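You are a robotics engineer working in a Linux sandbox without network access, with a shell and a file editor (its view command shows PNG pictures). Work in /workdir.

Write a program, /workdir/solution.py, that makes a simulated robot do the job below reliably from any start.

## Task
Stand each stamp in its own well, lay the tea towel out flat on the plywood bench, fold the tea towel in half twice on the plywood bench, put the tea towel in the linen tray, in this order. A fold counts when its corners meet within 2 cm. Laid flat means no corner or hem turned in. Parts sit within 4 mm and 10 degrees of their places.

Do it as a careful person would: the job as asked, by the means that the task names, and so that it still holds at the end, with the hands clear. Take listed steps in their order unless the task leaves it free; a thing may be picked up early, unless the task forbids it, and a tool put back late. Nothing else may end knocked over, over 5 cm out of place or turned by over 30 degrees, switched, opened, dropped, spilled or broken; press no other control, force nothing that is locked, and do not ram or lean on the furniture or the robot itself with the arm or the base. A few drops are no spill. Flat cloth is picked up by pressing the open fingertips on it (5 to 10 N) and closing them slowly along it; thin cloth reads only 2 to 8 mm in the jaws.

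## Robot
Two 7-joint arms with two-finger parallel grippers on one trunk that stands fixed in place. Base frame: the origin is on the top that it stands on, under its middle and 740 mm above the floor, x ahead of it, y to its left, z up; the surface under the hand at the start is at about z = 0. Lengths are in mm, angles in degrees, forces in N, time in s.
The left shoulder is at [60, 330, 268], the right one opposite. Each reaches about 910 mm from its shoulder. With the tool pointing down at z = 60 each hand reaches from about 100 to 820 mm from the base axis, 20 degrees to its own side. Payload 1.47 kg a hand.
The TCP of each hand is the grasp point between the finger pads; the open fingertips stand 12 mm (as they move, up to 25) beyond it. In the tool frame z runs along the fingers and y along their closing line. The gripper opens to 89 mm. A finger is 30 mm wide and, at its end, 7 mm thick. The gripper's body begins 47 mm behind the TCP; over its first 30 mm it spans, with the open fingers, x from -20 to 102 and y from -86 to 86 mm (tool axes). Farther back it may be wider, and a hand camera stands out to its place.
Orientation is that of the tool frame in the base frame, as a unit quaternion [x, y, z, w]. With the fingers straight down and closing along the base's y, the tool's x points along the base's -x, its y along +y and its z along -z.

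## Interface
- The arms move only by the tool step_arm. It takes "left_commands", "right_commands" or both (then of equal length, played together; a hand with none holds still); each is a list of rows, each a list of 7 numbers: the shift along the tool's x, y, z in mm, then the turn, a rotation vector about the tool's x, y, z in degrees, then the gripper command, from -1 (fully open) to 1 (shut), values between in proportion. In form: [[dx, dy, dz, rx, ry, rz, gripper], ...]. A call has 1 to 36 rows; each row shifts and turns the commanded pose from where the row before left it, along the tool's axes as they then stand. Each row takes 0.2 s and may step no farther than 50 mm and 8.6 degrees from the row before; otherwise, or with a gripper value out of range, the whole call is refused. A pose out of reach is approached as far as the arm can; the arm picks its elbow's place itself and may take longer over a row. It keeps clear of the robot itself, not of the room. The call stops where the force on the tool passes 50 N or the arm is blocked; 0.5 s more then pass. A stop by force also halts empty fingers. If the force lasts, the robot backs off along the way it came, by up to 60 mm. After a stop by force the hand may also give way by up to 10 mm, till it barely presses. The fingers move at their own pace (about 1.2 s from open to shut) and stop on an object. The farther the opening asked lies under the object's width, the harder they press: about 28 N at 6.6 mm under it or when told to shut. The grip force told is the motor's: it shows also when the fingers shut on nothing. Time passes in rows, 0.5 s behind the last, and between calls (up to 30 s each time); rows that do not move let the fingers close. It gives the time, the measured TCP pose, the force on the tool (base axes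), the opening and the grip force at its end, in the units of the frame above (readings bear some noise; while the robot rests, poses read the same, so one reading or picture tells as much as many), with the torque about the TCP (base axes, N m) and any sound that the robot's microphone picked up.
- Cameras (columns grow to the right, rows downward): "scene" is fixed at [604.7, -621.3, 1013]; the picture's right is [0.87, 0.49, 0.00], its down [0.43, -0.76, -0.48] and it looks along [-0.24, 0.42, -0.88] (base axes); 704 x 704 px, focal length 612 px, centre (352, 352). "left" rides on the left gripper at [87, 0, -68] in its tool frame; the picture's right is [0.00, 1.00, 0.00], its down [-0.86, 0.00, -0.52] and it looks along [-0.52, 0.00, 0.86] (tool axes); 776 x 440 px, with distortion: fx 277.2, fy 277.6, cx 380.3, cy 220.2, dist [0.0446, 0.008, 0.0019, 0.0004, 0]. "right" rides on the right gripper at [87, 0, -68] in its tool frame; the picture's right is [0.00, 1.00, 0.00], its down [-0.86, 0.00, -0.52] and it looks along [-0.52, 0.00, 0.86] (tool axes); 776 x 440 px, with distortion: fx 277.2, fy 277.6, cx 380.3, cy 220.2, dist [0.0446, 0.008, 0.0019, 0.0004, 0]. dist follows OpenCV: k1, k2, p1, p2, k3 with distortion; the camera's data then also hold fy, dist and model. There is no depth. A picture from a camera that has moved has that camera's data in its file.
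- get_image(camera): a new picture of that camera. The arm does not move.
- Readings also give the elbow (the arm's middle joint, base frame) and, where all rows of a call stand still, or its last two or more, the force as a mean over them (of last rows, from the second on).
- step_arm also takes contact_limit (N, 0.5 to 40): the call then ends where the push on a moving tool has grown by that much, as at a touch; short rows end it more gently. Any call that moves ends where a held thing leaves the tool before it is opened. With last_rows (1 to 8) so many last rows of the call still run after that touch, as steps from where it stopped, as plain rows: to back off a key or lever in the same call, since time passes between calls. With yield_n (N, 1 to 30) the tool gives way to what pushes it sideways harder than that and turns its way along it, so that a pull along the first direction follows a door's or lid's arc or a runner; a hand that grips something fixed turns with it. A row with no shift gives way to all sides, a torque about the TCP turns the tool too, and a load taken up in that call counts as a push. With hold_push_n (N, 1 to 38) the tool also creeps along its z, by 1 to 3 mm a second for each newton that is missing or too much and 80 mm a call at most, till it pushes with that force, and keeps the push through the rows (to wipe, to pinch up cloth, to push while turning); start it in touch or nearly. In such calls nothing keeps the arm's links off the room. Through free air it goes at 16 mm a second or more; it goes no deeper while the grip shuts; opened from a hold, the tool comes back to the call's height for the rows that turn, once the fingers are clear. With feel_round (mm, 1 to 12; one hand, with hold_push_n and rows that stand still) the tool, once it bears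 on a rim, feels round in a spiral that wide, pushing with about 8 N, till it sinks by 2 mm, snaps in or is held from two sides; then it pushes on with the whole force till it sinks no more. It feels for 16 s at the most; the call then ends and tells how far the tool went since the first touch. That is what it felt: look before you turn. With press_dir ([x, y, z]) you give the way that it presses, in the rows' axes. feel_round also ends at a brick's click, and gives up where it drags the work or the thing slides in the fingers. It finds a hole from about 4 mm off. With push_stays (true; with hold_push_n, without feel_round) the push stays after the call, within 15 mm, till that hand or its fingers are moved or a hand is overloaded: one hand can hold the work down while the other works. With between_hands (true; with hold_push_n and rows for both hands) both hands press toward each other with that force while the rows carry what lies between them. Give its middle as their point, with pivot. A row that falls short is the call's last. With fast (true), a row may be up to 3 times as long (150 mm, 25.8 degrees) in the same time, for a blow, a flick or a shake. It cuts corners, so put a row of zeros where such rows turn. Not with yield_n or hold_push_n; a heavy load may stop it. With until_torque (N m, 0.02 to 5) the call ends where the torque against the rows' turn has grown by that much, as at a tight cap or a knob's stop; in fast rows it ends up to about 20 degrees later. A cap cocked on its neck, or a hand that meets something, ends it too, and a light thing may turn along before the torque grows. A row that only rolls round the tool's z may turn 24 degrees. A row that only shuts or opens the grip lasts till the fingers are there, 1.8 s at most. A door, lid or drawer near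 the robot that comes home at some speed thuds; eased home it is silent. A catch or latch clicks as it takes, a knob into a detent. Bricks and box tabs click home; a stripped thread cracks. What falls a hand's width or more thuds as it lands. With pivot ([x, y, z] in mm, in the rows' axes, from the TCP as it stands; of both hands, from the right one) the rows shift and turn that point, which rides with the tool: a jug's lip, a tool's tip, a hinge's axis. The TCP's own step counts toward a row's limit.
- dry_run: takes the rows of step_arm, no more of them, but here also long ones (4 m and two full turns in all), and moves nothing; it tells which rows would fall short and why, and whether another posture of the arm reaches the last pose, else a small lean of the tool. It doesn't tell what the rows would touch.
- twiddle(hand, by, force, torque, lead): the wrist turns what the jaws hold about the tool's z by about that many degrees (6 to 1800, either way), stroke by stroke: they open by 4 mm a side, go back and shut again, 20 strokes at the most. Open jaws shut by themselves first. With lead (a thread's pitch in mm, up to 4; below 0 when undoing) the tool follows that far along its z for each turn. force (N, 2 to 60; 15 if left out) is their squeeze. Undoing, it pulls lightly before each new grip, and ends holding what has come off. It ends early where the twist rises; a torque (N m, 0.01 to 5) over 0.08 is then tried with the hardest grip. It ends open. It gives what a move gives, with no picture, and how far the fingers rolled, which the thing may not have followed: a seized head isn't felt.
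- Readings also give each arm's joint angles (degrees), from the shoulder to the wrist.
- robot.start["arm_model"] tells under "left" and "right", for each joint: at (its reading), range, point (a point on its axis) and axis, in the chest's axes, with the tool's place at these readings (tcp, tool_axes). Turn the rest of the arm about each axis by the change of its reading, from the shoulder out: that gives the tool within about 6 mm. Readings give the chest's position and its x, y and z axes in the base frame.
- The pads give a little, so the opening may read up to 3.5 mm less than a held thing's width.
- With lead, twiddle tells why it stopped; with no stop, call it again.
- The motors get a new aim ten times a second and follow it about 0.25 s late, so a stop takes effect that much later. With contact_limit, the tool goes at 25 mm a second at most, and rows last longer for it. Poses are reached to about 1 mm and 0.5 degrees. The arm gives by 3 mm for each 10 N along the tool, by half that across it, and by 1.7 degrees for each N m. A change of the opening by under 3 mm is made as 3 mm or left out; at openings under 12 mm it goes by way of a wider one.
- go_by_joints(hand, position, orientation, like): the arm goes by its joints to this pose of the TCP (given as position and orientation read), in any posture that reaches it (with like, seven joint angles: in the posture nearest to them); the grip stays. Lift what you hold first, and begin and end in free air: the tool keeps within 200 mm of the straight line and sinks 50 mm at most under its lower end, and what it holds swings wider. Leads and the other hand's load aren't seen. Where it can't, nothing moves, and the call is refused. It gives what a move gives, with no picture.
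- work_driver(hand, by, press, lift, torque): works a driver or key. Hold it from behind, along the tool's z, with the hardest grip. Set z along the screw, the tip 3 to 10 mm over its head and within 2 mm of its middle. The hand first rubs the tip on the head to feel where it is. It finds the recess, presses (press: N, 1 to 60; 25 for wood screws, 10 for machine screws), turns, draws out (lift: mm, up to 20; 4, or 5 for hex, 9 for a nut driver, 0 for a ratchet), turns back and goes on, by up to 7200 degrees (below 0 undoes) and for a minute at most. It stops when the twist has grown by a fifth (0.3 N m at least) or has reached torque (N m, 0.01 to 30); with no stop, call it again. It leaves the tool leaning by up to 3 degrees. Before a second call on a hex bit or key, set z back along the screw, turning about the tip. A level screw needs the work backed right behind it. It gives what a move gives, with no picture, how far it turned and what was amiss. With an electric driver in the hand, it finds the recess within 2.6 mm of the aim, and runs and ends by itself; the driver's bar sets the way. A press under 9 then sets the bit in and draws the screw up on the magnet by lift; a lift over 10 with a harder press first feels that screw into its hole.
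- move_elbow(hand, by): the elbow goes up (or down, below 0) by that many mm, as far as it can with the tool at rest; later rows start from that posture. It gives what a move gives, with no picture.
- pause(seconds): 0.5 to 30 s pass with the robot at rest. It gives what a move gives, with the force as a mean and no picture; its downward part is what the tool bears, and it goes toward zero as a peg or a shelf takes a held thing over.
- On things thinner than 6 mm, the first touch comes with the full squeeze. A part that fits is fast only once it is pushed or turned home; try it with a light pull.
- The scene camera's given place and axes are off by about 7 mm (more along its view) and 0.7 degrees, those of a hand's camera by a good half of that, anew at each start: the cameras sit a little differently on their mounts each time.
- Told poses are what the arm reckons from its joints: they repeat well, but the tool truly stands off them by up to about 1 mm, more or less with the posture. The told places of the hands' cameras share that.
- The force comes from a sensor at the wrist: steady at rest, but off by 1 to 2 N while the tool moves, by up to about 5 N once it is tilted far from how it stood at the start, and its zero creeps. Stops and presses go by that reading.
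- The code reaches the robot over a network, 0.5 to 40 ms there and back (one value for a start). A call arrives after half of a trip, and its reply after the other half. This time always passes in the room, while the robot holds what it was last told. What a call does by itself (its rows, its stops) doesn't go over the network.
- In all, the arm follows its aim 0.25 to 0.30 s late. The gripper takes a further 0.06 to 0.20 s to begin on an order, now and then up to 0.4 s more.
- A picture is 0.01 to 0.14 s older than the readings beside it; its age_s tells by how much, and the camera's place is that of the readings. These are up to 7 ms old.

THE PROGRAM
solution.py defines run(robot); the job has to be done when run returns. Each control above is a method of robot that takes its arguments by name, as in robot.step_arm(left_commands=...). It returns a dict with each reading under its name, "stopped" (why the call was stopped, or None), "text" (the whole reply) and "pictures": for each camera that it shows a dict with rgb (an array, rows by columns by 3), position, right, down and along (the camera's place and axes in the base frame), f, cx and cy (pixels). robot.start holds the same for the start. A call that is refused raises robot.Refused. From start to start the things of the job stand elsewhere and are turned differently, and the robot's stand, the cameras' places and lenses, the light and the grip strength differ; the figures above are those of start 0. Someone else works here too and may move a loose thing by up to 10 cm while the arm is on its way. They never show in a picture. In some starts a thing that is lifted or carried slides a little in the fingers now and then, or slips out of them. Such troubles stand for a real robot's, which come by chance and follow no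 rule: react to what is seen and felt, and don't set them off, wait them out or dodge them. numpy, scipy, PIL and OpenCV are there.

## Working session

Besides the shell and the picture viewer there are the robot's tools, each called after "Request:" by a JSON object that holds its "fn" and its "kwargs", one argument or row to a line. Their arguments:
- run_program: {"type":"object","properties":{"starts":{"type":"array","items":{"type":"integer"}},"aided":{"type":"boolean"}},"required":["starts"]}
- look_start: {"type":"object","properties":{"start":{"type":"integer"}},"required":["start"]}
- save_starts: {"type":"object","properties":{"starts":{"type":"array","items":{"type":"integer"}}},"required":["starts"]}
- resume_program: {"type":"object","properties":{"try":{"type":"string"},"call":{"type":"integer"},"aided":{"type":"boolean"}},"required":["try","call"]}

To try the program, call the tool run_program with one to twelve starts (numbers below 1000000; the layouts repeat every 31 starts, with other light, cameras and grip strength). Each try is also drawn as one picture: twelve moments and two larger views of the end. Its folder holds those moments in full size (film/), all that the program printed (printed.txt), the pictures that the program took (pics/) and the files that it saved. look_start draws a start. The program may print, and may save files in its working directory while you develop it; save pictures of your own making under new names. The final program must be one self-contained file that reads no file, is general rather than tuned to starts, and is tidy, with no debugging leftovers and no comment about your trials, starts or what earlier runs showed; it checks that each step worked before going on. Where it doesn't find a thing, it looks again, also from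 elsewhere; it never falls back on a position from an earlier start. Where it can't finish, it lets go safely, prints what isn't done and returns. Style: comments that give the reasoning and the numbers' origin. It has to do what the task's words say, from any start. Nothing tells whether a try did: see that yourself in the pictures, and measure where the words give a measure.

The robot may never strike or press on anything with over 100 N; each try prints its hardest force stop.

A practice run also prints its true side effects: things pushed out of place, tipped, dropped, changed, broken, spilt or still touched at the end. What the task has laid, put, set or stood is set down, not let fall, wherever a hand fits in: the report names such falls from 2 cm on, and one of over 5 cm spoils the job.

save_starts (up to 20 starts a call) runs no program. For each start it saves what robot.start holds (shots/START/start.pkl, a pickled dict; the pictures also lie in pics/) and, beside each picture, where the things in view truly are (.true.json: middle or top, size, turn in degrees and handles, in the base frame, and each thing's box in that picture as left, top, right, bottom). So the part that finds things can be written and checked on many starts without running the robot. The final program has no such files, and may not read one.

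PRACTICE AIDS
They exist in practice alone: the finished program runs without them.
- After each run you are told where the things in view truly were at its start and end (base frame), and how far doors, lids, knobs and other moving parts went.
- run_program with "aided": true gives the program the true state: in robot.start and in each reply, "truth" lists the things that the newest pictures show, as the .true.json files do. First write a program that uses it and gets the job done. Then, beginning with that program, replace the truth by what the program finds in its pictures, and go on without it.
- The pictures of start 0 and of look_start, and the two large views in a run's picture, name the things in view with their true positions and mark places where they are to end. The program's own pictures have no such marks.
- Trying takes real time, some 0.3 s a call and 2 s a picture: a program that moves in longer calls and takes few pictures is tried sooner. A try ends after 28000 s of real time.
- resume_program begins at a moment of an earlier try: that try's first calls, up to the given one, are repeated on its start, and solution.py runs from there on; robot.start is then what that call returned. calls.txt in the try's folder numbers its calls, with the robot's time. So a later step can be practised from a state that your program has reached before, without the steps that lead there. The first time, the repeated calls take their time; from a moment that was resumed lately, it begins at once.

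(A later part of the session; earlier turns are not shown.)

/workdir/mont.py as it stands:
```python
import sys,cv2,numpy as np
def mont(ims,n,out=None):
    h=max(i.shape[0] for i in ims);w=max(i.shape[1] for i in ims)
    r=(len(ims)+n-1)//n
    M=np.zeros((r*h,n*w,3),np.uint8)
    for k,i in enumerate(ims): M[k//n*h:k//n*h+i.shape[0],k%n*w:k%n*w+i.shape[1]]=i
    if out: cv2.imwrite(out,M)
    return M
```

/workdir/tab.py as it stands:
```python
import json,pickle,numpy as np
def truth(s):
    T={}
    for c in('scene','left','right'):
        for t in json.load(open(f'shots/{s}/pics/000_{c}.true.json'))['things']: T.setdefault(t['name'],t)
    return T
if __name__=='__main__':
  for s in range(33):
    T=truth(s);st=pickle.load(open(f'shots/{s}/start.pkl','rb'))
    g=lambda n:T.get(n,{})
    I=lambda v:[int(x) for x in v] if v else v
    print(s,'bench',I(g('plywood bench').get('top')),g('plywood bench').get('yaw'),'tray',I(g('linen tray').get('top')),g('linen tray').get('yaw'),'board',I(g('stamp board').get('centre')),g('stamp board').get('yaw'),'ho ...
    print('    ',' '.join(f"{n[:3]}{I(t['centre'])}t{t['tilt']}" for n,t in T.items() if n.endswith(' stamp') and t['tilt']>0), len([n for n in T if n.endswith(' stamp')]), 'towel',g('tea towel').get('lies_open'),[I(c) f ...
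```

View /workdir/v/a.jpg

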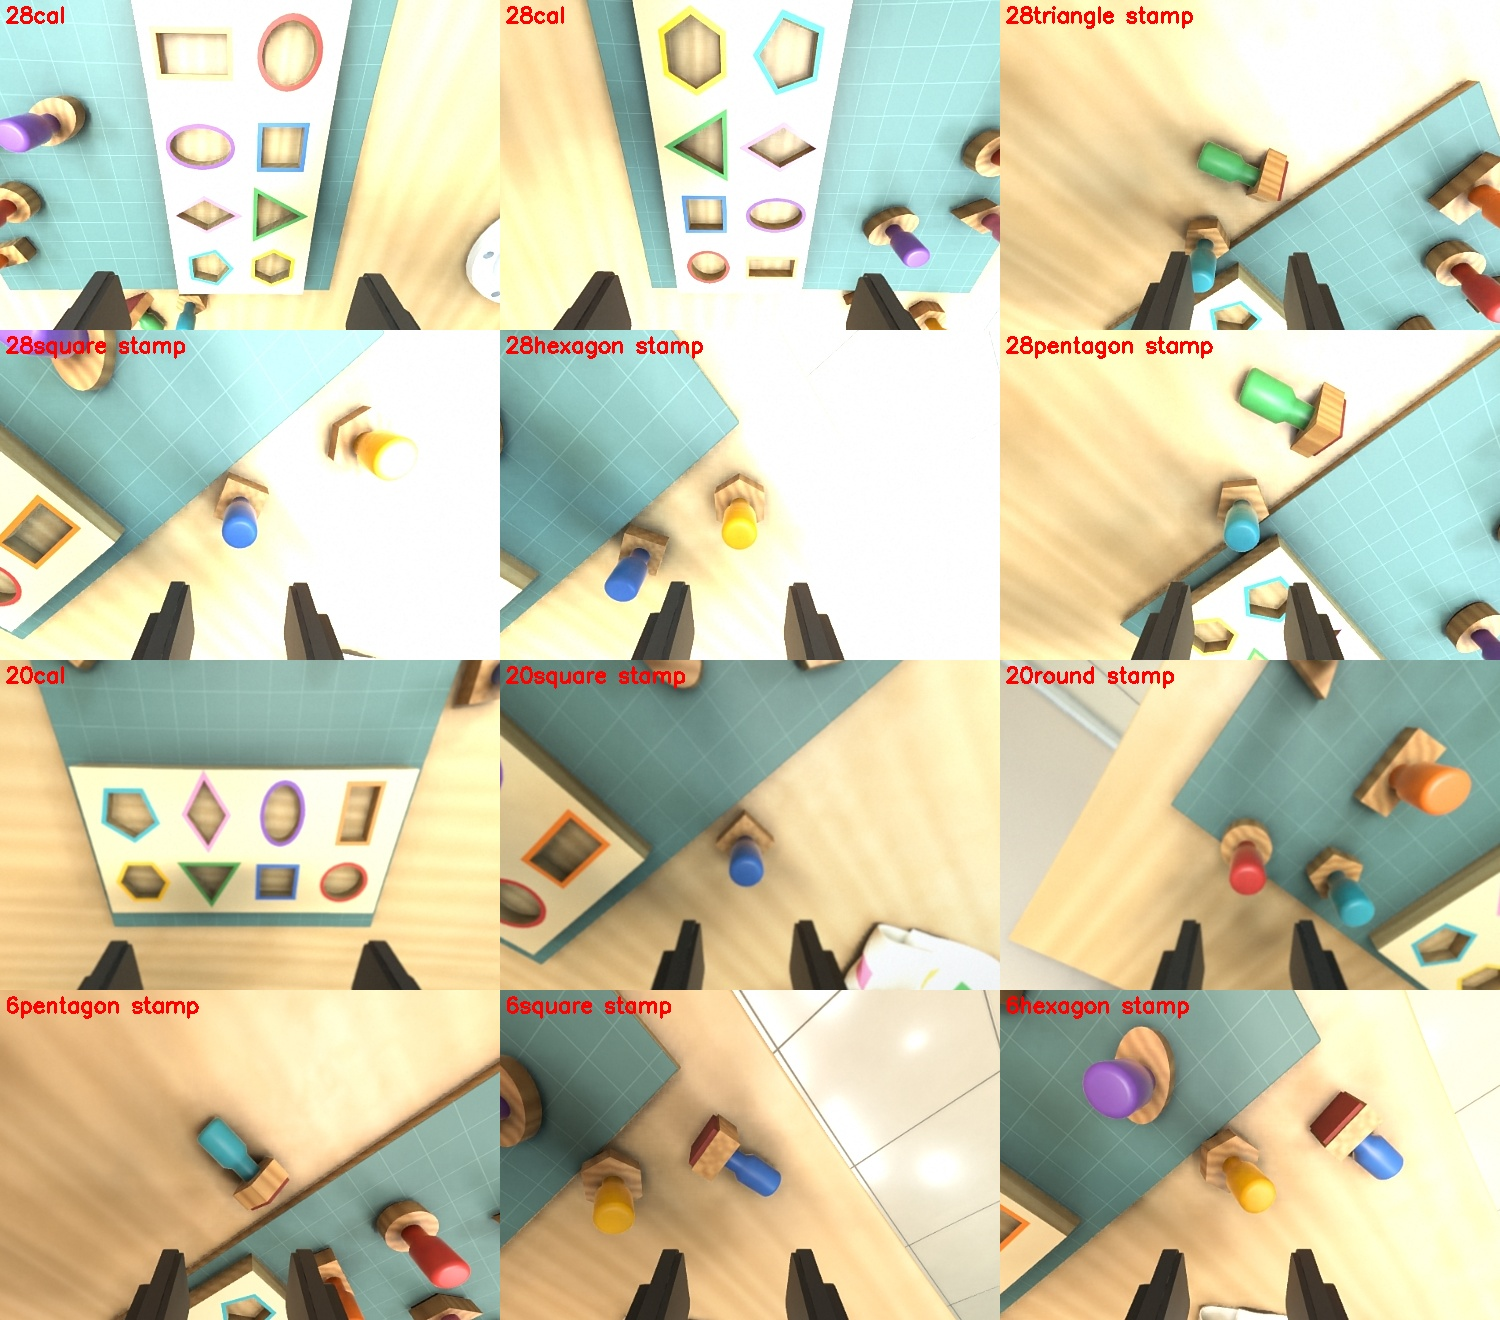

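```bash
cd /workdir; mkdir -p src; cat > src/10_geom.py <<'E'


# ---------------------------------------------------------------- geometry

def unit(v):
    v = np.asarray(v, float)
    return v / np.maximum(np.linalg.norm(v, axis=-1, keepdims=True), 1e-9)


def heading(deg):
    return np.array([np.cos(np.radians(deg)), np.sin(np.radians(deg))])


def bearing(v):
    return float(np.degrees(np.arctan2(v[1], v[0])))


def nearest(angle, to, period=360.0):
    """The angle, shifted by whole periods, that lies nearest to another."""
    return to + (angle - to + period / 2) % period - period / 2


def turned(points, deg):
    c, s = heading(deg)
    return np.asarray(points, float) @ np.array([[c, s], [-s, c]])


def at_height(points, z):
    points = np.asarray(points, float)
    return np.concatenate([points, np.broadcast_to(z, points.shape[:-1])[..., None]], -1)


def spin(vector):
    """Rotation matrix of a rotation vector in degrees."""
    return cv2.Rodrigues(np.radians(np.asarray(vector, float)))[0]


def ring(count, rx, ry, first=0.0):
    a = np.radians(first + np.arange(count) * 360.0 / count)
    return np.stack([rx * np.cos(a), ry * np.sin(a)], -1)


def rectangle(length, width):
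    return np.array([[1, 1], [-1, 1], [-1, -1], [1, -1]]) * [length / 2, width / 2]


def grown(polygon, by):
    """A convex, counter-clockwise polygon with every side moved outward."""
    side = unit(np.roll(polygon, -1, 0) - polygon)
    after = np.stack([side[:, 1], -side[:, 0]], -1)
    before = np.roll(after, 1, 0)
    return polygon + by * (after + before) / (1 + (after * before).sum(1, keepdims=True))


def along_edges(starts, ends, step):
    """Points about a step apart on straight edges: points, directions, edge numbers."""
    counts = np.maximum(1, np.round(np.linalg.norm(ends - starts, axis=1) / step)).astype(int)
    edge = np.repeat(np.arange(len(counts)), counts)
    share = (np.arange(len(edge)) - (np.cumsum(counts) - counts)[edge] + 0.5) / counts[edge]
    span = (ends - starts)[edge]
    return starts[edge] + share[:, None] * span, unit(span), edge


def outline(polygon, step):
    return along_edges(polygon, np.roll(polygon, -1, 0), step)[:2]


def box_distance(points, box):
    """Distance from points to a box (middle, yaw, size) seen from above; below 0 inside it."""
    middle, yaw, size = box
    over = np.abs(turned(np.asarray(points)[..., :2] - middle, -yaw)) - np.asarray(size) / 2
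    return np.linalg.norm(np.maximum(over, 0), axis=-1) + np.minimum(over.max(-1), 0)


def solve(residuals, start, rounds=3):
    """Gauss-Newton on a few parameters that are all of the order of mm and degrees."""
    x = np.array(start, float)
    for _ in range(rounds):
        r = residuals(x)
        jacobian = np.stack([(residuals(x + 0.01 * e) - r) / 0.01 for e in np.eye(len(x))], 1)
        x -= np.linalg.solve(jacobian.T @ jacobian + 1e-4 * np.eye(len(x)), jacobian.T @ r)
    return x
E
cat > src/20_view.py <<'E'


# ---------------------------------------------------------------- pictures

# The handles, the wells' rims and the towel's print share eight colours, in this order.
RED, BLUE, GREEN, YELLOW, ORANGE, PURPLE, PINK, TEAL = range(8)
# Hue from, hue to (degrees) and least saturation of each. Wood has the hue of orange and
# yellow, and the board that of teal, so these three need more saturation.
COLOURS = [(348, 372, 0.35), (203, 236, 0.30), (95, 150, 0.27), (39, 62, 0.62),
           (14, 34, 0.64), (250, 296, 0.22), (302, 344, 0.14), (174, 198, 0.40)]


def sample(image, pixels):
    """Bilinear look-up at an array of (column, row); zero outside the picture."""
    flat = np.asarray(pixels, np.float32).reshape(-1, 2)
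    count = len(flat)
    rows = np.zeros((count // 1024 + 1, 1024, 2), np.float32)  # remap takes no long rows
    rows.reshape(-1, 2)[:count] = flat
    values = cv2.remap(image, rows, None, cv2.INTER_LINEAR)
    values = values.reshape(-1, *image.shape[2:])[:count]
    return values.reshape(*np.shape(pixels)[:-1], *image.shape[2:])


def ramp(value, low, high):
    return np.clip((value - low) / (high - low), 0, 1)


class View:
    """A picture and its camera. `mount` corrects the told place of the camera:
    a shift (mm) and a turn (degrees), both in the camera's own axes."""

    def __init__(self, picture, mount=np.zeros(6)):
        self.rgb = cv2.GaussianBlur(np.asarray(picture["rgb"], np.float32), (0, 0), 0.8)
        u, _, vt = np.linalg.svd(np.array([picture[k] for k in ("right", "down", "along")], float))
        self.told = np.array(picture["position"], float), u @ vt
        self.focal = np.array([picture["f"], picture.get("fy", picture["f"])], float)
        self.centre = np.array([picture["cx"], picture["cy"]], float)
        self.dist = np.array(picture.get("dist", np.zeros(5)), float)
        self.hsv = cv2.cvtColor(self.rgb / 255, cv2.COLOR_RGB2HSV)
        self.maps = {}
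        self.remount(mount)

    def remount(self, mount):
        position, axes = self.told
        self.position = position + mount[:3] @ axes
        self.axes = spin(mount[3:]).T @ axes

    def project(self, points):
        q = (np.asarray(points, float) - self.position) @ self.axes.T
        x, y = (q[..., i] / np.maximum(q[..., 2], 1.0) for i in (0, 1))
        k1, k2, p1, p2, k3 = self.dist
        r = np.minimum(x * x + y * y, 9.0)
        radial = 1 + r * (k1 + r * (k2 + r * k3))
        return np.stack([x * radial + 2 * p1 * x * y + p2 * (r + 2 * x * x),
                         y * radial + 2 * p2 * x * y + p1 * (r + 2 * y * y)], -1) * self.focal + self.centre

    def sees(self, points, margin=3):
        pixels = self.project(points)
        return ((pixels >= margin) & (pixels < np.array(self.rgb.shape[1::-1]) - margin)).all(-1)

    def colour(self, k):
        """How surely each pixel has colour k, from 0 to 1."""
        if k not in self.maps:
            low, high, least = COLOURS[k]
            hue, saturation, value = cv2.split(self.hsv)
            off = np.abs(nearest(hue, (low + high) / 2) - (low + high) / 2) - (high - low) / 2
            self.maps[k] = (ramp(-off, -4, 1) * ramp(saturation, least - 0.07, least + 0.07)
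                            * ramp(value * saturation, 0.06, 0.12)).astype(np.float32)
        return self.maps[k]

    def across(self, points, directions):
        """Pixels of points on edges, and the edges' normals in the picture."""
        pixels = self.project(points)
        along = unit(self.project(points + 0.5 * directions) - pixels)
        return pixels, np.stack([along[..., 1], -along[..., 0]], -1)

    def contrast(self, pixels, normals):
        """Change of colour over two pixels across an edge, relative to the brightness there."""
        a, b = sample(self.rgb, pixels + normals), sample(self.rgb, pixels - normals)
        return np.linalg.norm(a - b, axis=-1) / (np.linalg.norm(a + b, axis=-1) / 2 + 60)

    def snap(self, points, directions, reach):
        """The picture's edges within `reach` pixels of a model's: pixels, normals, weights."""
        pixels, normals = self.across(points, directions)
        steps = np.linspace(-reach, reach, 2 * int(2 * reach) + 1)
        line = pixels[:, None] + steps[:, None] * normals[:, None]
        strength = self.contrast(line, normals[:, None])
        peak = np.zeros_like(strength, bool)
        peak[:, 1:-1] = (strength[:, 1:-1] >= strength[:, :-2]) & (strength[:, 1:-1] > strength[:, 2:])
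        best = (np.sqrt(strength) * peak * np.exp(-(steps / reach) ** 2)).argmax(1)
        each, inner = np.arange(len(best)), np.clip(best, 1, len(steps) - 2)
        before, top, after = (strength[each, inner + i] for i in (-1, 0, 1))
        fine = np.clip(0.5 * (after - before) / np.maximum(2 * top - before - after, 1e-6), -1, 1)
        offset = steps[inner] + fine * (steps[1] - steps[0])
        weight = peak[each, best] * ramp(top, 0.02, 0.12) * self.sees(points, reach + 2)
        weight = weight / (1 + (3 * offset / reach) ** 2)
        return pixels + offset[:, None] * normals, normals, np.sqrt(weight)

    def misfit(self, points, found):
        pixels, normals, weights = found
        return ((self.project(points) - pixels) * normals).sum(-1) * weights


class Grid:
    """A map of the bench from above, with cells of `step` mm; rows run along x."""

    def __init__(self, low, high, step):
        self.low, self.step = np.array(low, float), step
        self.xy = np.stack(np.meshgrid(np.arange(low[0], high[0], step),
                                       np.arange(low[1], high[1], step), indexing="ij"), -1)

    def pixels(self, view, z):
        return view.project(at_height(self.xy, z)).astype(np.float32)

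    def draw(self, view, image, z):
        return sample(image, self.pixels(view, z))

    def read(self, image, points):
        return sample(image, ((np.asarray(points)[..., :2] - self.low) / self.step)[..., ::-1])

    def peak(self, image):
        return self.xy[np.unravel_index(image.argmax(), image.shape)]
E
cat > src/30_holder.py <<'E'


# ---------------------------------------------------------------- the holder

NAMES = ["round", "square", "triangle", "hexagon", "oblong", "oval", "diamond", "pentagon"]
# Outline of each stamp's foot round its handle, turned as in its well, and the turn after
# which it looks the same. Holder's axes: x across its two rows of wells, y along them.
FEET = [ring(24, 15, 15), rectangle(26, 26), np.array([[-21.0, 0], [10.5, -18], [10.5, 18]]),
        ring(6, 17, 17, 30), rectangle(38, 18), ring(28, 20, 12), ring(4, 22, 13), ring(5, 17, 17, 180)]
SYMMETRY = [15, 90, 120, 60, 180, 180, 180, 72]
WELLS = np.array([[x, y] for x in (-28.0, 28.0) for y in (-81.0, -27.0, 27.0, 81.0)])
WELLS[GREEN, 0] += 4.5
WELL_PLAY, RIM_WIDTH = 0.8, 3.0         # a well's gap on each side of the foot; its painted rim
BOARD_TOP, HOLDER_TOP = 9.0, 27.0
HOLDER_SIZE, BOARD_SIZE = (116.0, 224.0), (320.0, 250.0)
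BOARD_AHEAD = 70.0                      # from the holder's middle to that of the board under it


class Holder:
    def __init__(self, place):
        self.place = np.array(place, float)
        self.middle, self.yaw = self.place[:2], self.place[2]
        self.box = self.middle, self.yaw, HOLDER_SIZE
        self.board = self.point([BOARD_AHEAD, 0]), self.yaw, BOARD_SIZE

    def point(self, local):
        return self.middle + turned(local, self.yaw)

    def well(self, k):
        return self.point(WELLS[k])

    def rims(self, offsets):
        """Points on lines that far outside the wells: own axes, directions, wells' numbers."""
        lines = [(*outline(grown(FEET[k], WELL_PLAY + by) + WELLS[k], 3.0), k)
                 for k in range(8) for by in offsets]
        return (np.concatenate([p for p, _, _ in lines]), np.concatenate([d for _, d, _ in lines]),
                np.concatenate([np.full(len(p), k) for p, _, k in lines]))

    def top(self, local):
        return at_height(self.point(local), HOLDER_TOP)

    def rims_seen(self, view):
        """The share of each rim that shows in its colour where it is expected."""
        local, _, well = self.rims([RIM_WIDTH / 2])
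        pixels = view.project(self.top(local))
        return np.array([sample(view.colour(k), pixels[well == k]).mean() for k in range(8)])


def spot_holder(view, around, span):
    """The place where most rims' colours lie in the holder's pattern, to some mm and degrees."""
    grid = Grid(np.subtract(around, span + 110), np.add(around, span + 110), 2.0)
    pixels = grid.pixels(view, HOLDER_TOP)
    maps = [sample(view.colour(k), pixels) for k in range(8)]
    # Opening wipes out thin lines, so what it wipes out are the rims and no handles or print.
    maps = [cv2.morphologyEx(m, cv2.MORPH_TOPHAT, np.ones((5, 5))) for m in maps]
    discs = [np.minimum(cv2.GaussianBlur(m, (0, 0), 7), 0.06) for m in maps]
    best = []
    for yaw in range(0, 360, 5):
        shifts = np.round(turned(WELLS, yaw) / grid.step).astype(int)
        votes = sum(np.roll(discs[k], -shifts[k], (0, 1)) for k in range(8))
        best.append((votes.max(), *grid.peak(cv2.GaussianBlur(votes, (0, 0), 3)), yaw))
    place = np.array(max(best)[1:])
    local, _, well = Holder(place).rims([RIM_WIDTH / 2])
    for blur, shift, turn in ((1.5, 2.0, 2.0), (0.6, 0.7, 0.6)):
        soft = [cv2.GaussianBlur(m, (0, 0), blur) for m in maps]
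        offsets = np.stack(np.meshgrid(*[np.arange(-4, 5) * shift] * 2), -1).reshape(-1, 2) + place[:2]
        tries = []
        for yaw in place[2] + np.arange(-4, 5) * turn:
            points = turned(local, yaw) + offsets[:, None]
            score = sum(grid.read(soft[k], points[:, well == k]).sum(1) for k in range(8))
            tries.append((score.max(), *offsets[score.argmax()], yaw))
        place = np.array(max(tries)[1:])
    holder = Holder([*place[:2], nearest(place[2], 0)])
    return holder if (holder.rims_seen(view) > 0.25).sum() >= 4 else None


def rim_edges(holder, view, reach):
    """Both edges of the rims as found in the picture, within `reach` mm of where they are expected."""
    local, directions, _ = holder.rims([0, RIM_WIDTH])
    pixels_per_mm = view.focal[0] / np.linalg.norm(holder.top([0, 0]) - view.position)
    return local, view.snap(holder.top(local), at_height(turned(directions, holder.yaw), 0.0),
                            max(1.5, reach * pixels_per_mm))


def refine_holder(holder, view):
    for reach in (1.5, 1.5, 1.2):
        local, found = rim_edges(holder, view, reach)
        holder = Holder(solve(lambda x: view.misfit(Holder(x).top(local), found), holder.place, 2))
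    return holder


def calibrate(views, holders):
    """The camera's mount and the holder's place that fit views from all sides at once.
    An error of the mount turns with the hand while the holder stays, which tells them apart."""
    edges = [rim_edges(holder, view, 1.5) for holder, view in zip(holders, views)]
    spread = np.array([4.0] * 3 + [0.5] * 3)  # what the mount may be off by, as the maker tells

    def residuals(x):
        parts = [x[3:] / spread]
        for view, (local, found) in zip(views, edges):
            view.remount(x[3:])
            parts.append(view.misfit(Holder(x[:3]).top(local), found))
        return np.concatenate(parts)

    x = solve(residuals, [*np.mean([h.place for h in holders], 0), *np.zeros(6)], 5)
    return x[3:], Holder(x[:3]), float(np.sqrt(np.mean(residuals(x) ** 2)))
E
cat > src/00_head.py <<'E'
import cv2
import numpy as np
from scipy.spatial.transform import Rotation
E
cat > dev.py <<'E'
import glob,pickle,time,json,os,sys
from mont import mont
for _f in sorted(glob.glob('/workdir/src/[0-8]*.py')): exec(compile(open(_f).read(),_f,'exec'),globals())
np.set_printoptions(precision=2,suppress=True,linewidth=200)
from tab import truth
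S8=[2,3,4,6,8,9,18,20,25,28]
def log(s,r=8): return pickle.load(open(f'/workdir/runs/{r:03d}_start{s}/log.pkl','rb'))
E
cat > t1.py <<'E'
from dev import *
M={}
for s in S8:
    L=log(s);T=truth(s);t=time.time()
    h=spot_holder(View(L[0]['pic']),[350,280],250)
    vs=[View(l['pic']) for l in L if l['tag']=='cal']
    hs=[spot_holder(v,h.middle,20) for v in vs]
    hs=[refine_holder(a,v) for a,v in zip(hs,vs)]
    m,H,e=calibrate(vs,hs)
    hs=[refine_holder(H,v) for v in vs]
    m,H,e=calibrate(vs,hs)
    M[s]=(m,H.place)
    print(s,h.place-[*T['stamp holder']['centre'][:2],0],'mount',m,'H',H.place-[*T['stamp holder']['centre'][:2],0],round(e,2),'dev',np.abs([refine_holder(H,v).place-H.place for v in vs]).max(0),np.min([H.rims_seen(v) for v in vs],0),round(time.time()-t,1))
pickle.dump(M,open('mounts.pkl','wb'))
E
python3 t1.py
```

```text
Traceback (most recent call last):
  File "/workdir/t1.py", line 7, in <module>
    hs=[spot_holder(v,h.middle,20) for v in vs]
                      ^^^^^^^^
AttributeError: 'NoneType' object has no attribute 'middle'
```

```bash
cd /workdir && ls -la . src x runs v | head -120 && cat dev.py t1.py
```

```text
.:
total 72
drwxr-xr-x  9 agent agent 4096 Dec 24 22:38 .
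drwxr-xr-x 22 root  root  4096 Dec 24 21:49 ..
-rw-r--r--  1 agent agent  841 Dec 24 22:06 cam.py
-rw-r--r--  1 agent agent  365 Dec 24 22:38 dev.py
-rw-r--r--  1 agent agent 1118 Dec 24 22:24 fit.py
-rw-r--r--  1 agent agent  308 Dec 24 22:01 mont.py
drwxr-xr-x  2 agent agent 4096 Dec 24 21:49 pics
drwxr-xr-x 18 agent agent 4096 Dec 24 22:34 runs
drwxr-xr-x 42 agent agent 4096 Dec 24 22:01 shots
-rw-r--r--  1 agent agent  746 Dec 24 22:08 show.py
-rw-r--r--  1 agent agent 6244 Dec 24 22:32 solution.py
drwxr-xr-x  2 agent agent 4096 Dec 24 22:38 src
drwxr-xr-x  3 agent agent 4096 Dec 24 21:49 start0
-rw-r--r--  1 agent agent  689 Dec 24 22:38 t1.py
-rw-r--r--  1 agent agent 1038 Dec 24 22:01 tab.py
drwxr-xr-x  2 agent agent 4096 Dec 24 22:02 v
drwxr-xr-x  2 agent agent 4096 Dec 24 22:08 x

runs:
total 72
drwxr-xr-x 18 agent agent 4096 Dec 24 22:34 .
drwxr-xr-x  9 agent agent 4096 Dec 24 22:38 ..
drwxr-xr-x  4 agent agent 4096 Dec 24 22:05 003_start0
drwxr-xr-x  4 agent agent 4096 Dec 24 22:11 004_start16
drwxr-xr-x  4 agent agent 4096 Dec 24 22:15 005_start16
drwxr-xr-x  4 agent agent 4096 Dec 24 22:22 006_start11
drwxr-xr-x  4 agent agent 4096 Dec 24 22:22 006_start16
drwxr-xr-x  4 agent agent 4096 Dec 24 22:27 007_start11
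drwxr-xr-x  4 agent agent 4096 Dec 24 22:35 008_start18
drwxr-xr-x  4 agent agent 4096 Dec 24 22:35 008_start2
drwxr-xr-x  4 agent agent 4096 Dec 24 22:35 008_start20
drwxr-xr-x  4 agent agent 4096 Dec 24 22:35 008_start25
drwxr-xr-x  4 agent agent 4096 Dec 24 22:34 008_start28
drwxr-xr-x  4 agent agent 4096 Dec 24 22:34 008_start3
drwxr-xr-x  4 agent agent 4096 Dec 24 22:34 008_start4
drwxr-xr-x  4 agent agent 4096 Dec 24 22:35 008_start6
drwxr-xr-x  4 agent agent 4096 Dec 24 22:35 008_start8
drwxr-xr-x  4 agent agent 4096 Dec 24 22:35 008_start9

src:
total 32
drwxr-xr-x 2 agent agent 4096 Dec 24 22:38 .
drwxr-xr-x 9 agent agent 4096 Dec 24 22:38 ..
-rw-r--r-- 1 agent agent   75 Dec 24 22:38 00_head.py
-rw-r--r-- 1 agent agent 2878 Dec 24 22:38 10_geom.py
-rw-r--r-- 1 agent agent 6037 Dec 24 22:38 20_view.py
-rw-r--r-- 1 agent agent 5384 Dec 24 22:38 30_holder.py

v:
total 2652
drwxr-xr-x 2 agent agent   4096 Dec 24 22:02 .
drwxr-xr-x 9 agent agent   4096 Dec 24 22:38 ..
-rw-r--r-- 1 agent agent 523759 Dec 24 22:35 a.jpg
-rw-r--r-- 1 agent agent 300697 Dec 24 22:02 b.jpg
-rw-r--r-- 1 agent agent 960414 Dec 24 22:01 sc0.jpg
-rw-r--r-- 1 agent agent 915374 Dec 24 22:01 sc1.jpg

x:
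total 20
drwxr-xr-x 2 agent agent 4096 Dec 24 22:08 .
drwxr-xr-x 9 agent agent 4096 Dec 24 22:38 ..
-rw-r--r-- 1 agent agent  955 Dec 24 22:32 e.py
-rw-r--r-- 1 agent agent 5329 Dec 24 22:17 lib.py
import glob,pickle,time,json,os,sys
from mont import mont
for _f in sorted(glob.glob('/workdir/src/[0-8]*.py')): exec(compile(open(_f).read(),_f,'exec'),globals())
np.set_printoptions(precision=2,suppress=True,linewidth=200)
from tab import truth
S8=[2,3,4,6,8,9,18,20,25,28]
def log(s,r=8): return pickle.load(open(f'/workdir/runs/{r:03d}_start{s}/log.pkl','rb'))
from dev import *
M={}
for s in S8:
    L=log(s);T=truth(s);t=time.time()
    h=spot_holder(View(L[0]['pic']),[350,280],250)
    vs=[View(l['pic']) for l in L if l['tag']=='cal']
    hs=[spot_holder(v,h.middle,20) for v in vs]
    hs=[refine_holder(a,v) for a,v in zip(hs,vs)]
    m,H,e=calibrate(vs,hs)
    hs=[refine_holder(H,v) for v in vs]
    m,H,e=calibrate(vs,hs)
    M[s]=(m,H.place)
    print(s,h.place-[*T['stamp holder']['centre'][:2],0],'mount',m,'H',H.place-[*T['stamp holder']['centre'][:2],0],round(e,2),'dev',np.abs([refine_holder(H,v).place-H.place for v in vs]).max(0),np.min([H.rims_seen(v) for v in vs],0),round(time.time()-t,1))
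pickle.dump(M,open('mounts.pkl','wb'))
```

```bash
cd /workdir && cat src/00_head.py src/10_geom.py src/20_view.py src/30_holder.py
```

```text
import cv2
import numpy as np
from scipy.spatial.transform import Rotation


# ---------------------------------------------------------------- geometry

def unit(v):
    v = np.asarray(v, float)
    return v / np.maximum(np.linalg.norm(v, axis=-1, keepdims=True), 1e-9)


def heading(deg):
    return np.array([np.cos(np.radians(deg)), np.sin(np.radians(deg))])


def bearing(v):
    return float(np.degrees(np.arctan2(v[1], v[0])))


def nearest(angle, to, period=360.0):
    """The angle, shifted by whole periods, that lies nearest to another."""
    return to + (angle - to + period / 2) % period - period / 2


def turned(points, deg):
    c, s = heading(deg)
    return np.asarray(points, float) @ np.array([[c, s], [-s, c]])


def at_height(points, z):
    points = np.asarray(points, float)
    return np.concatenate([points, np.broadcast_to(z, points.shape[:-1])[..., None]], -1)


def spin(vector):
    """Rotation matrix of a rotation vector in degrees."""
    return cv2.Rodrigues(np.radians(np.asarray(vector, float)))[0]


def ring(count, rx, ry, first=0.0):
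    a = np.radians(first + np.arange(count) * 360.0 / count)
    return np.stack([rx * np.cos(a), ry * np.sin(a)], -1)


def rectangle(length, width):
    return np.array([[1, 1], [-1, 1], [-1, -1], [1, -1]]) * [length / 2, width / 2]


def grown(polygon, by):
    """A convex, counter-clockwise polygon with every side moved outward."""
    side = unit(np.roll(polygon, -1, 0) - polygon)
    after = np.stack([side[:, 1], -side[:, 0]], -1)
    before = np.roll(after, 1, 0)
    return polygon + by * (after + before) / (1 + (after * before).sum(1, keepdims=True))


def along_edges(starts, ends, step):
    """Points about a step apart on straight edges: points, directions, edge numbers."""
    counts = np.maximum(1, np.round(np.linalg.norm(ends - starts, axis=1) / step)).astype(int)
    edge = np.repeat(np.arange(len(counts)), counts)
    share = (np.arange(len(edge)) - (np.cumsum(counts) - counts)[edge] + 0.5) / counts[edge]
    span = (ends - starts)[edge]
    return starts[edge] + share[:, None] * span, unit(span), edge


def outline(polygon, step):
    return along_edges(polygon, np.roll(polygon, -1, 0), step)[:2]


def box_distance(points, box):
    """Distance from points to a box (middle, yaw, size) seen from above; below 0 inside it."""
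    middle, yaw, size = box
    over = np.abs(turned(np.asarray(points)[..., :2] - middle, -yaw)) - np.asarray(size) / 2
    return np.linalg.norm(np.maximum(over, 0), axis=-1) + np.minimum(over.max(-1), 0)


def solve(residuals, start, rounds=3):
    """Gauss-Newton on a few parameters that are all of the order of mm and degrees."""
    x = np.array(start, float)
    for _ in range(rounds):
        r = residuals(x)
        jacobian = np.stack([(residuals(x + 0.01 * e) - r) / 0.01 for e in np.eye(len(x))], 1)
        x -= np.linalg.solve(jacobian.T @ jacobian + 1e-4 * np.eye(len(x)), jacobian.T @ r)
    return x


# ---------------------------------------------------------------- pictures

# The handles, the wells' rims and the towel's print share eight colours, in this order.
RED, BLUE, GREEN, YELLOW, ORANGE, PURPLE, PINK, TEAL = range(8)
# Hue from, hue to (degrees) and least saturation of each. Wood has the hue of orange and
# yellow, and the board that of teal, so these three need more saturation.
COLOURS = [(348, 372, 0.35), (203, 236, 0.30), (95, 150, 0.27), (39, 62, 0.62),
           (14, 34, 0.64), (250, 296, 0.22), (302, 344, 0.14), (174, 198, 0.40)]


def sample(image, pixels):
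    """Bilinear look-up at an array of (column, row); zero outside the picture."""
    flat = np.asarray(pixels, np.float32).reshape(-1, 2)
    count = len(flat)
    rows = np.zeros((count // 1024 + 1, 1024, 2), np.float32)  # remap takes no long rows
    rows.reshape(-1, 2)[:count] = flat
    values = cv2.remap(image, rows, None, cv2.INTER_LINEAR)
    values = values.reshape(-1, *image.shape[2:])[:count]
    return values.reshape(*np.shape(pixels)[:-1], *image.shape[2:])


def ramp(value, low, high):
    return np.clip((value - low) / (high - low), 0, 1)


class View:
    """A picture and its camera. `mount` corrects the told place of the camera:
    a shift (mm) and a turn (degrees), both in the camera's own axes."""

    def __init__(self, picture, mount=np.zeros(6)):
        self.rgb = cv2.GaussianBlur(np.asarray(picture["rgb"], np.float32), (0, 0), 0.8)
        u, _, vt = np.linalg.svd(np.array([picture[k] for k in ("right", "down", "along")], float))
        self.told = np.array(picture["position"], float), u @ vt
        self.focal = np.array([picture["f"], picture.get("fy", picture["f"])], float)
        self.centre = np.array([picture["cx"], picture["cy"]], float)
        self.dist = np.array(picture.get("dist", np.zeros(5)), float)
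        self.hsv = cv2.cvtColor(self.rgb / 255, cv2.COLOR_RGB2HSV)
        self.maps = {}
        self.remount(mount)

    def remount(self, mount):
        position, axes = self.told
        self.position = position + mount[:3] @ axes
        self.axes = spin(mount[3:]).T @ axes

    def project(self, points):
        q = (np.asarray(points, float) - self.position) @ self.axes.T
        x, y = (q[..., i] / np.maximum(q[..., 2], 1.0) for i in (0, 1))
        k1, k2, p1, p2, k3 = self.dist
        r = np.minimum(x * x + y * y, 9.0)
        radial = 1 + r * (k1 + r * (k2 + r * k3))
        return np.stack([x * radial + 2 * p1 * x * y + p2 * (r + 2 * x * x),
                         y * radial + 2 * p2 * x * y + p1 * (r + 2 * y * y)], -1) * self.focal + self.centre

    def sees(self, points, margin=3):
        pixels = self.project(points)
        return ((pixels >= margin) & (pixels < np.array(self.rgb.shape[1::-1]) - margin)).all(-1)

    def colour(self, k):
        """How surely each pixel has colour k, from 0 to 1."""
        if k not in self.maps:
            low, high, least = COLOURS[k]
            hue, saturation, value = cv2.split(self.hsv)
            off = np.abs(nearest(hue, (low + high) / 2) - (low + high) / 2) - (high - low) / 2
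            self.maps[k] = (ramp(-off, -4, 1) * ramp(saturation, least - 0.07, least + 0.07)
                            * ramp(value * saturation, 0.06, 0.12)).astype(np.float32)
        return self.maps[k]

    def across(self, points, directions):
        """Pixels of points on edges, and the edges' normals in the picture."""
        pixels = self.project(points)
        along = unit(self.project(points + 0.5 * directions) - pixels)
        return pixels, np.stack([along[..., 1], -along[..., 0]], -1)

    def contrast(self, pixels, normals):
        """Change of colour over two pixels across an edge, relative to the brightness there."""
        a, b = sample(self.rgb, pixels + normals), sample(self.rgb, pixels - normals)
        return np.linalg.norm(a - b, axis=-1) / (np.linalg.norm(a + b, axis=-1) / 2 + 60)

    def snap(self, points, directions, reach):
        """The picture's edges within `reach` pixels of a model's: pixels, normals, weights."""
        pixels, normals = self.across(points, directions)
        steps = np.linspace(-reach, reach, 2 * int(2 * reach) + 1)
        line = pixels[:, None] + steps[:, None] * normals[:, None]
        strength = self.contrast(line, normals[:, None])
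        peak = np.zeros_like(strength, bool)
        peak[:, 1:-1] = (strength[:, 1:-1] >= strength[:, :-2]) & (strength[:, 1:-1] > strength[:, 2:])
        best = (np.sqrt(strength) * peak * np.exp(-(steps / reach) ** 2)).argmax(1)
        each, inner = np.arange(len(best)), np.clip(best, 1, len(steps) - 2)
        before, top, after = (strength[each, inner + i] for i in (-1, 0, 1))
        fine = np.clip(0.5 * (after - before) / np.maximum(2 * top - before - after, 1e-6), -1, 1)
        offset = steps[inner] + fine * (steps[1] - steps[0])
        weight = peak[each, best] * ramp(top, 0.02, 0.12) * self.sees(points, reach + 2)
        weight = weight / (1 + (3 * offset / reach) ** 2)
        return pixels + offset[:, None] * normals, normals, np.sqrt(weight)

    def misfit(self, points, found):
        pixels, normals, weights = found
        return ((self.project(points) - pixels) * normals).sum(-1) * weights


class Grid:
    """A map of the bench from above, with cells of `step` mm; rows run along x."""

    def __init__(self, low, high, step):
        self.low, self.step = np.array(low, float), step
        self.xy = np.stack(np.meshgrid(np.arange(low[0], high[0], step),
                                       np.arange(low[1], high[1], step), indexing="ij"), -1)

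    def pixels(self, view, z):
        return view.project(at_height(self.xy, z)).astype(np.float32)

    def draw(self, view, image, z):
        return sample(image, self.pixels(view, z))

    def read(self, image, points):
        return sample(image, ((np.asarray(points)[..., :2] - self.low) / self.step)[..., ::-1])

    def peak(self, image):
        return self.xy[np.unravel_index(image.argmax(), image.shape)]


# ---------------------------------------------------------------- the holder

NAMES = ["round", "square", "triangle", "hexagon", "oblong", "oval", "diamond", "pentagon"]
# Outline of each stamp's foot round its handle, turned as in its well, and the turn after
# which it looks the same. Holder's axes: x across its two rows of wells, y along them.
FEET = [ring(24, 15, 15), rectangle(26, 26), np.array([[-21.0, 0], [10.5, -18], [10.5, 18]]),
        ring(6, 17, 17, 30), rectangle(38, 18), ring(28, 20, 12), ring(4, 22, 13), ring(5, 17, 17, 180)]
SYMMETRY = [15, 90, 120, 60, 180, 180, 180, 72]
WELLS = np.array([[x, y] for x in (-28.0, 28.0) for y in (-81.0, -27.0, 27.0, 81.0)])
WELLS[GREEN, 0] += 4.5
WELL_PLAY, RIM_WIDTH = 0.8, 3.0         # a well's gap on each side of the foot; its painted rim
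BOARD_TOP, HOLDER_TOP = 9.0, 27.0
HOLDER_SIZE, BOARD_SIZE = (116.0, 224.0), (320.0, 250.0)
BOARD_AHEAD = 70.0                      # from the holder's middle to that of the board under it


class Holder:
    def __init__(self, place):
        self.place = np.array(place, float)
        self.middle, self.yaw = self.place[:2], self.place[2]
        self.box = self.middle, self.yaw, HOLDER_SIZE
        self.board = self.point([BOARD_AHEAD, 0]), self.yaw, BOARD_SIZE

    def point(self, local):
        return self.middle + turned(local, self.yaw)

    def well(self, k):
        return self.point(WELLS[k])

    def rims(self, offsets):
        """Points on lines that far outside the wells: own axes, directions, wells' numbers."""
        lines = [(*outline(grown(FEET[k], WELL_PLAY + by) + WELLS[k], 3.0), k)
                 for k in range(8) for by in offsets]
        return (np.concatenate([p for p, _, _ in lines]), np.concatenate([d for _, d, _ in lines]),
                np.concatenate([np.full(len(p), k) for p, _, k in lines]))

    def top(self, local):
        return at_height(self.point(local), HOLDER_TOP)

    def rims_seen(self, view):
        """The share of each rim that shows in its colour where it is expected."""
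        local, _, well = self.rims([RIM_WIDTH / 2])
        pixels = view.project(self.top(local))
        return np.array([sample(view.colour(k), pixels[well == k]).mean() for k in range(8)])


def spot_holder(view, around, span):
    """The place where most rims' colours lie in the holder's pattern, to some mm and degrees."""
    grid = Grid(np.subtract(around, span + 110), np.add(around, span + 110), 2.0)
    pixels = grid.pixels(view, HOLDER_TOP)
    maps = [sample(view.colour(k), pixels) for k in range(8)]
    # Opening wipes out thin lines, so what it wipes out are the rims and no handles or print.
    maps = [cv2.morphologyEx(m, cv2.MORPH_TOPHAT, np.ones((5, 5))) for m in maps]
    discs = [np.minimum(cv2.GaussianBlur(m, (0, 0), 7), 0.06) for m in maps]
    best = []
    for yaw in range(0, 360, 5):
        shifts = np.round(turned(WELLS, yaw) / grid.step).astype(int)
        votes = sum(np.roll(discs[k], -shifts[k], (0, 1)) for k in range(8))
        best.append((votes.max(), *grid.peak(cv2.GaussianBlur(votes, (0, 0), 3)), yaw))
    place = np.array(max(best)[1:])
    local, _, well = Holder(place).rims([RIM_WIDTH / 2])
    for blur, shift, turn in ((1.5, 2.0, 2.0), (0.6, 0.7, 0.6)):
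        soft = [cv2.GaussianBlur(m, (0, 0), blur) for m in maps]
        offsets = np.stack(np.meshgrid(*[np.arange(-4, 5) * shift] * 2), -1).reshape(-1, 2) + place[:2]
        tries = []
        for yaw in place[2] + np.arange(-4, 5) * turn:
            points = turned(local, yaw) + offsets[:, None]
            score = sum(grid.read(soft[k], points[:, well == k]).sum(1) for k in range(8))
            tries.append((score.max(), *offsets[score.argmax()], yaw))
        place = np.array(max(tries)[1:])
    holder = Holder([*place[:2], nearest(place[2], 0)])
    return holder if (holder.rims_seen(view) > 0.25).sum() >= 4 else None


def rim_edges(holder, view, reach):
    """Both edges of the rims as found in the picture, within `reach` mm of where they are expected."""
    local, directions, _ = holder.rims([0, RIM_WIDTH])
    pixels_per_mm = view.focal[0] / np.linalg.norm(holder.top([0, 0]) - view.position)
    return local, view.snap(holder.top(local), at_height(turned(directions, holder.yaw), 0.0),
                            max(1.5, reach * pixels_per_mm))


def refine_holder(holder, view):
    for reach in (1.5, 1.5, 1.2):
        local, found = rim_edges(holder, view, reach)
        holder = Holder(solve(lambda x: view.misfit(Holder(x).top(local), found), holder.place, 2))
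    return holder


def calibrate(views, holders):
    """The camera's mount and the holder's place that fit views from all sides at once.
    An error of the mount turns with the hand while the holder stays, which tells them apart."""
    edges = [rim_edges(holder, view, 1.5) for holder, view in zip(holders, views)]
    spread = np.array([4.0] * 3 + [0.5] * 3)  # what the mount may be off by, as the maker tells

    def residuals(x):
        parts = [x[3:] / spread]
        for view, (local, found) in zip(views, edges):
            view.remount(x[3:])
            parts.append(view.misfit(Holder(x[:3]).top(local), found))
        return np.concatenate(parts)

    x = solve(residuals, [*np.mean([h.place for h in holders], 0), *np.zeros(6)], 5)
    return x[3:], Holder(x[:3]), float(np.sqrt(np.mean(residuals(x) ** 2)))
```

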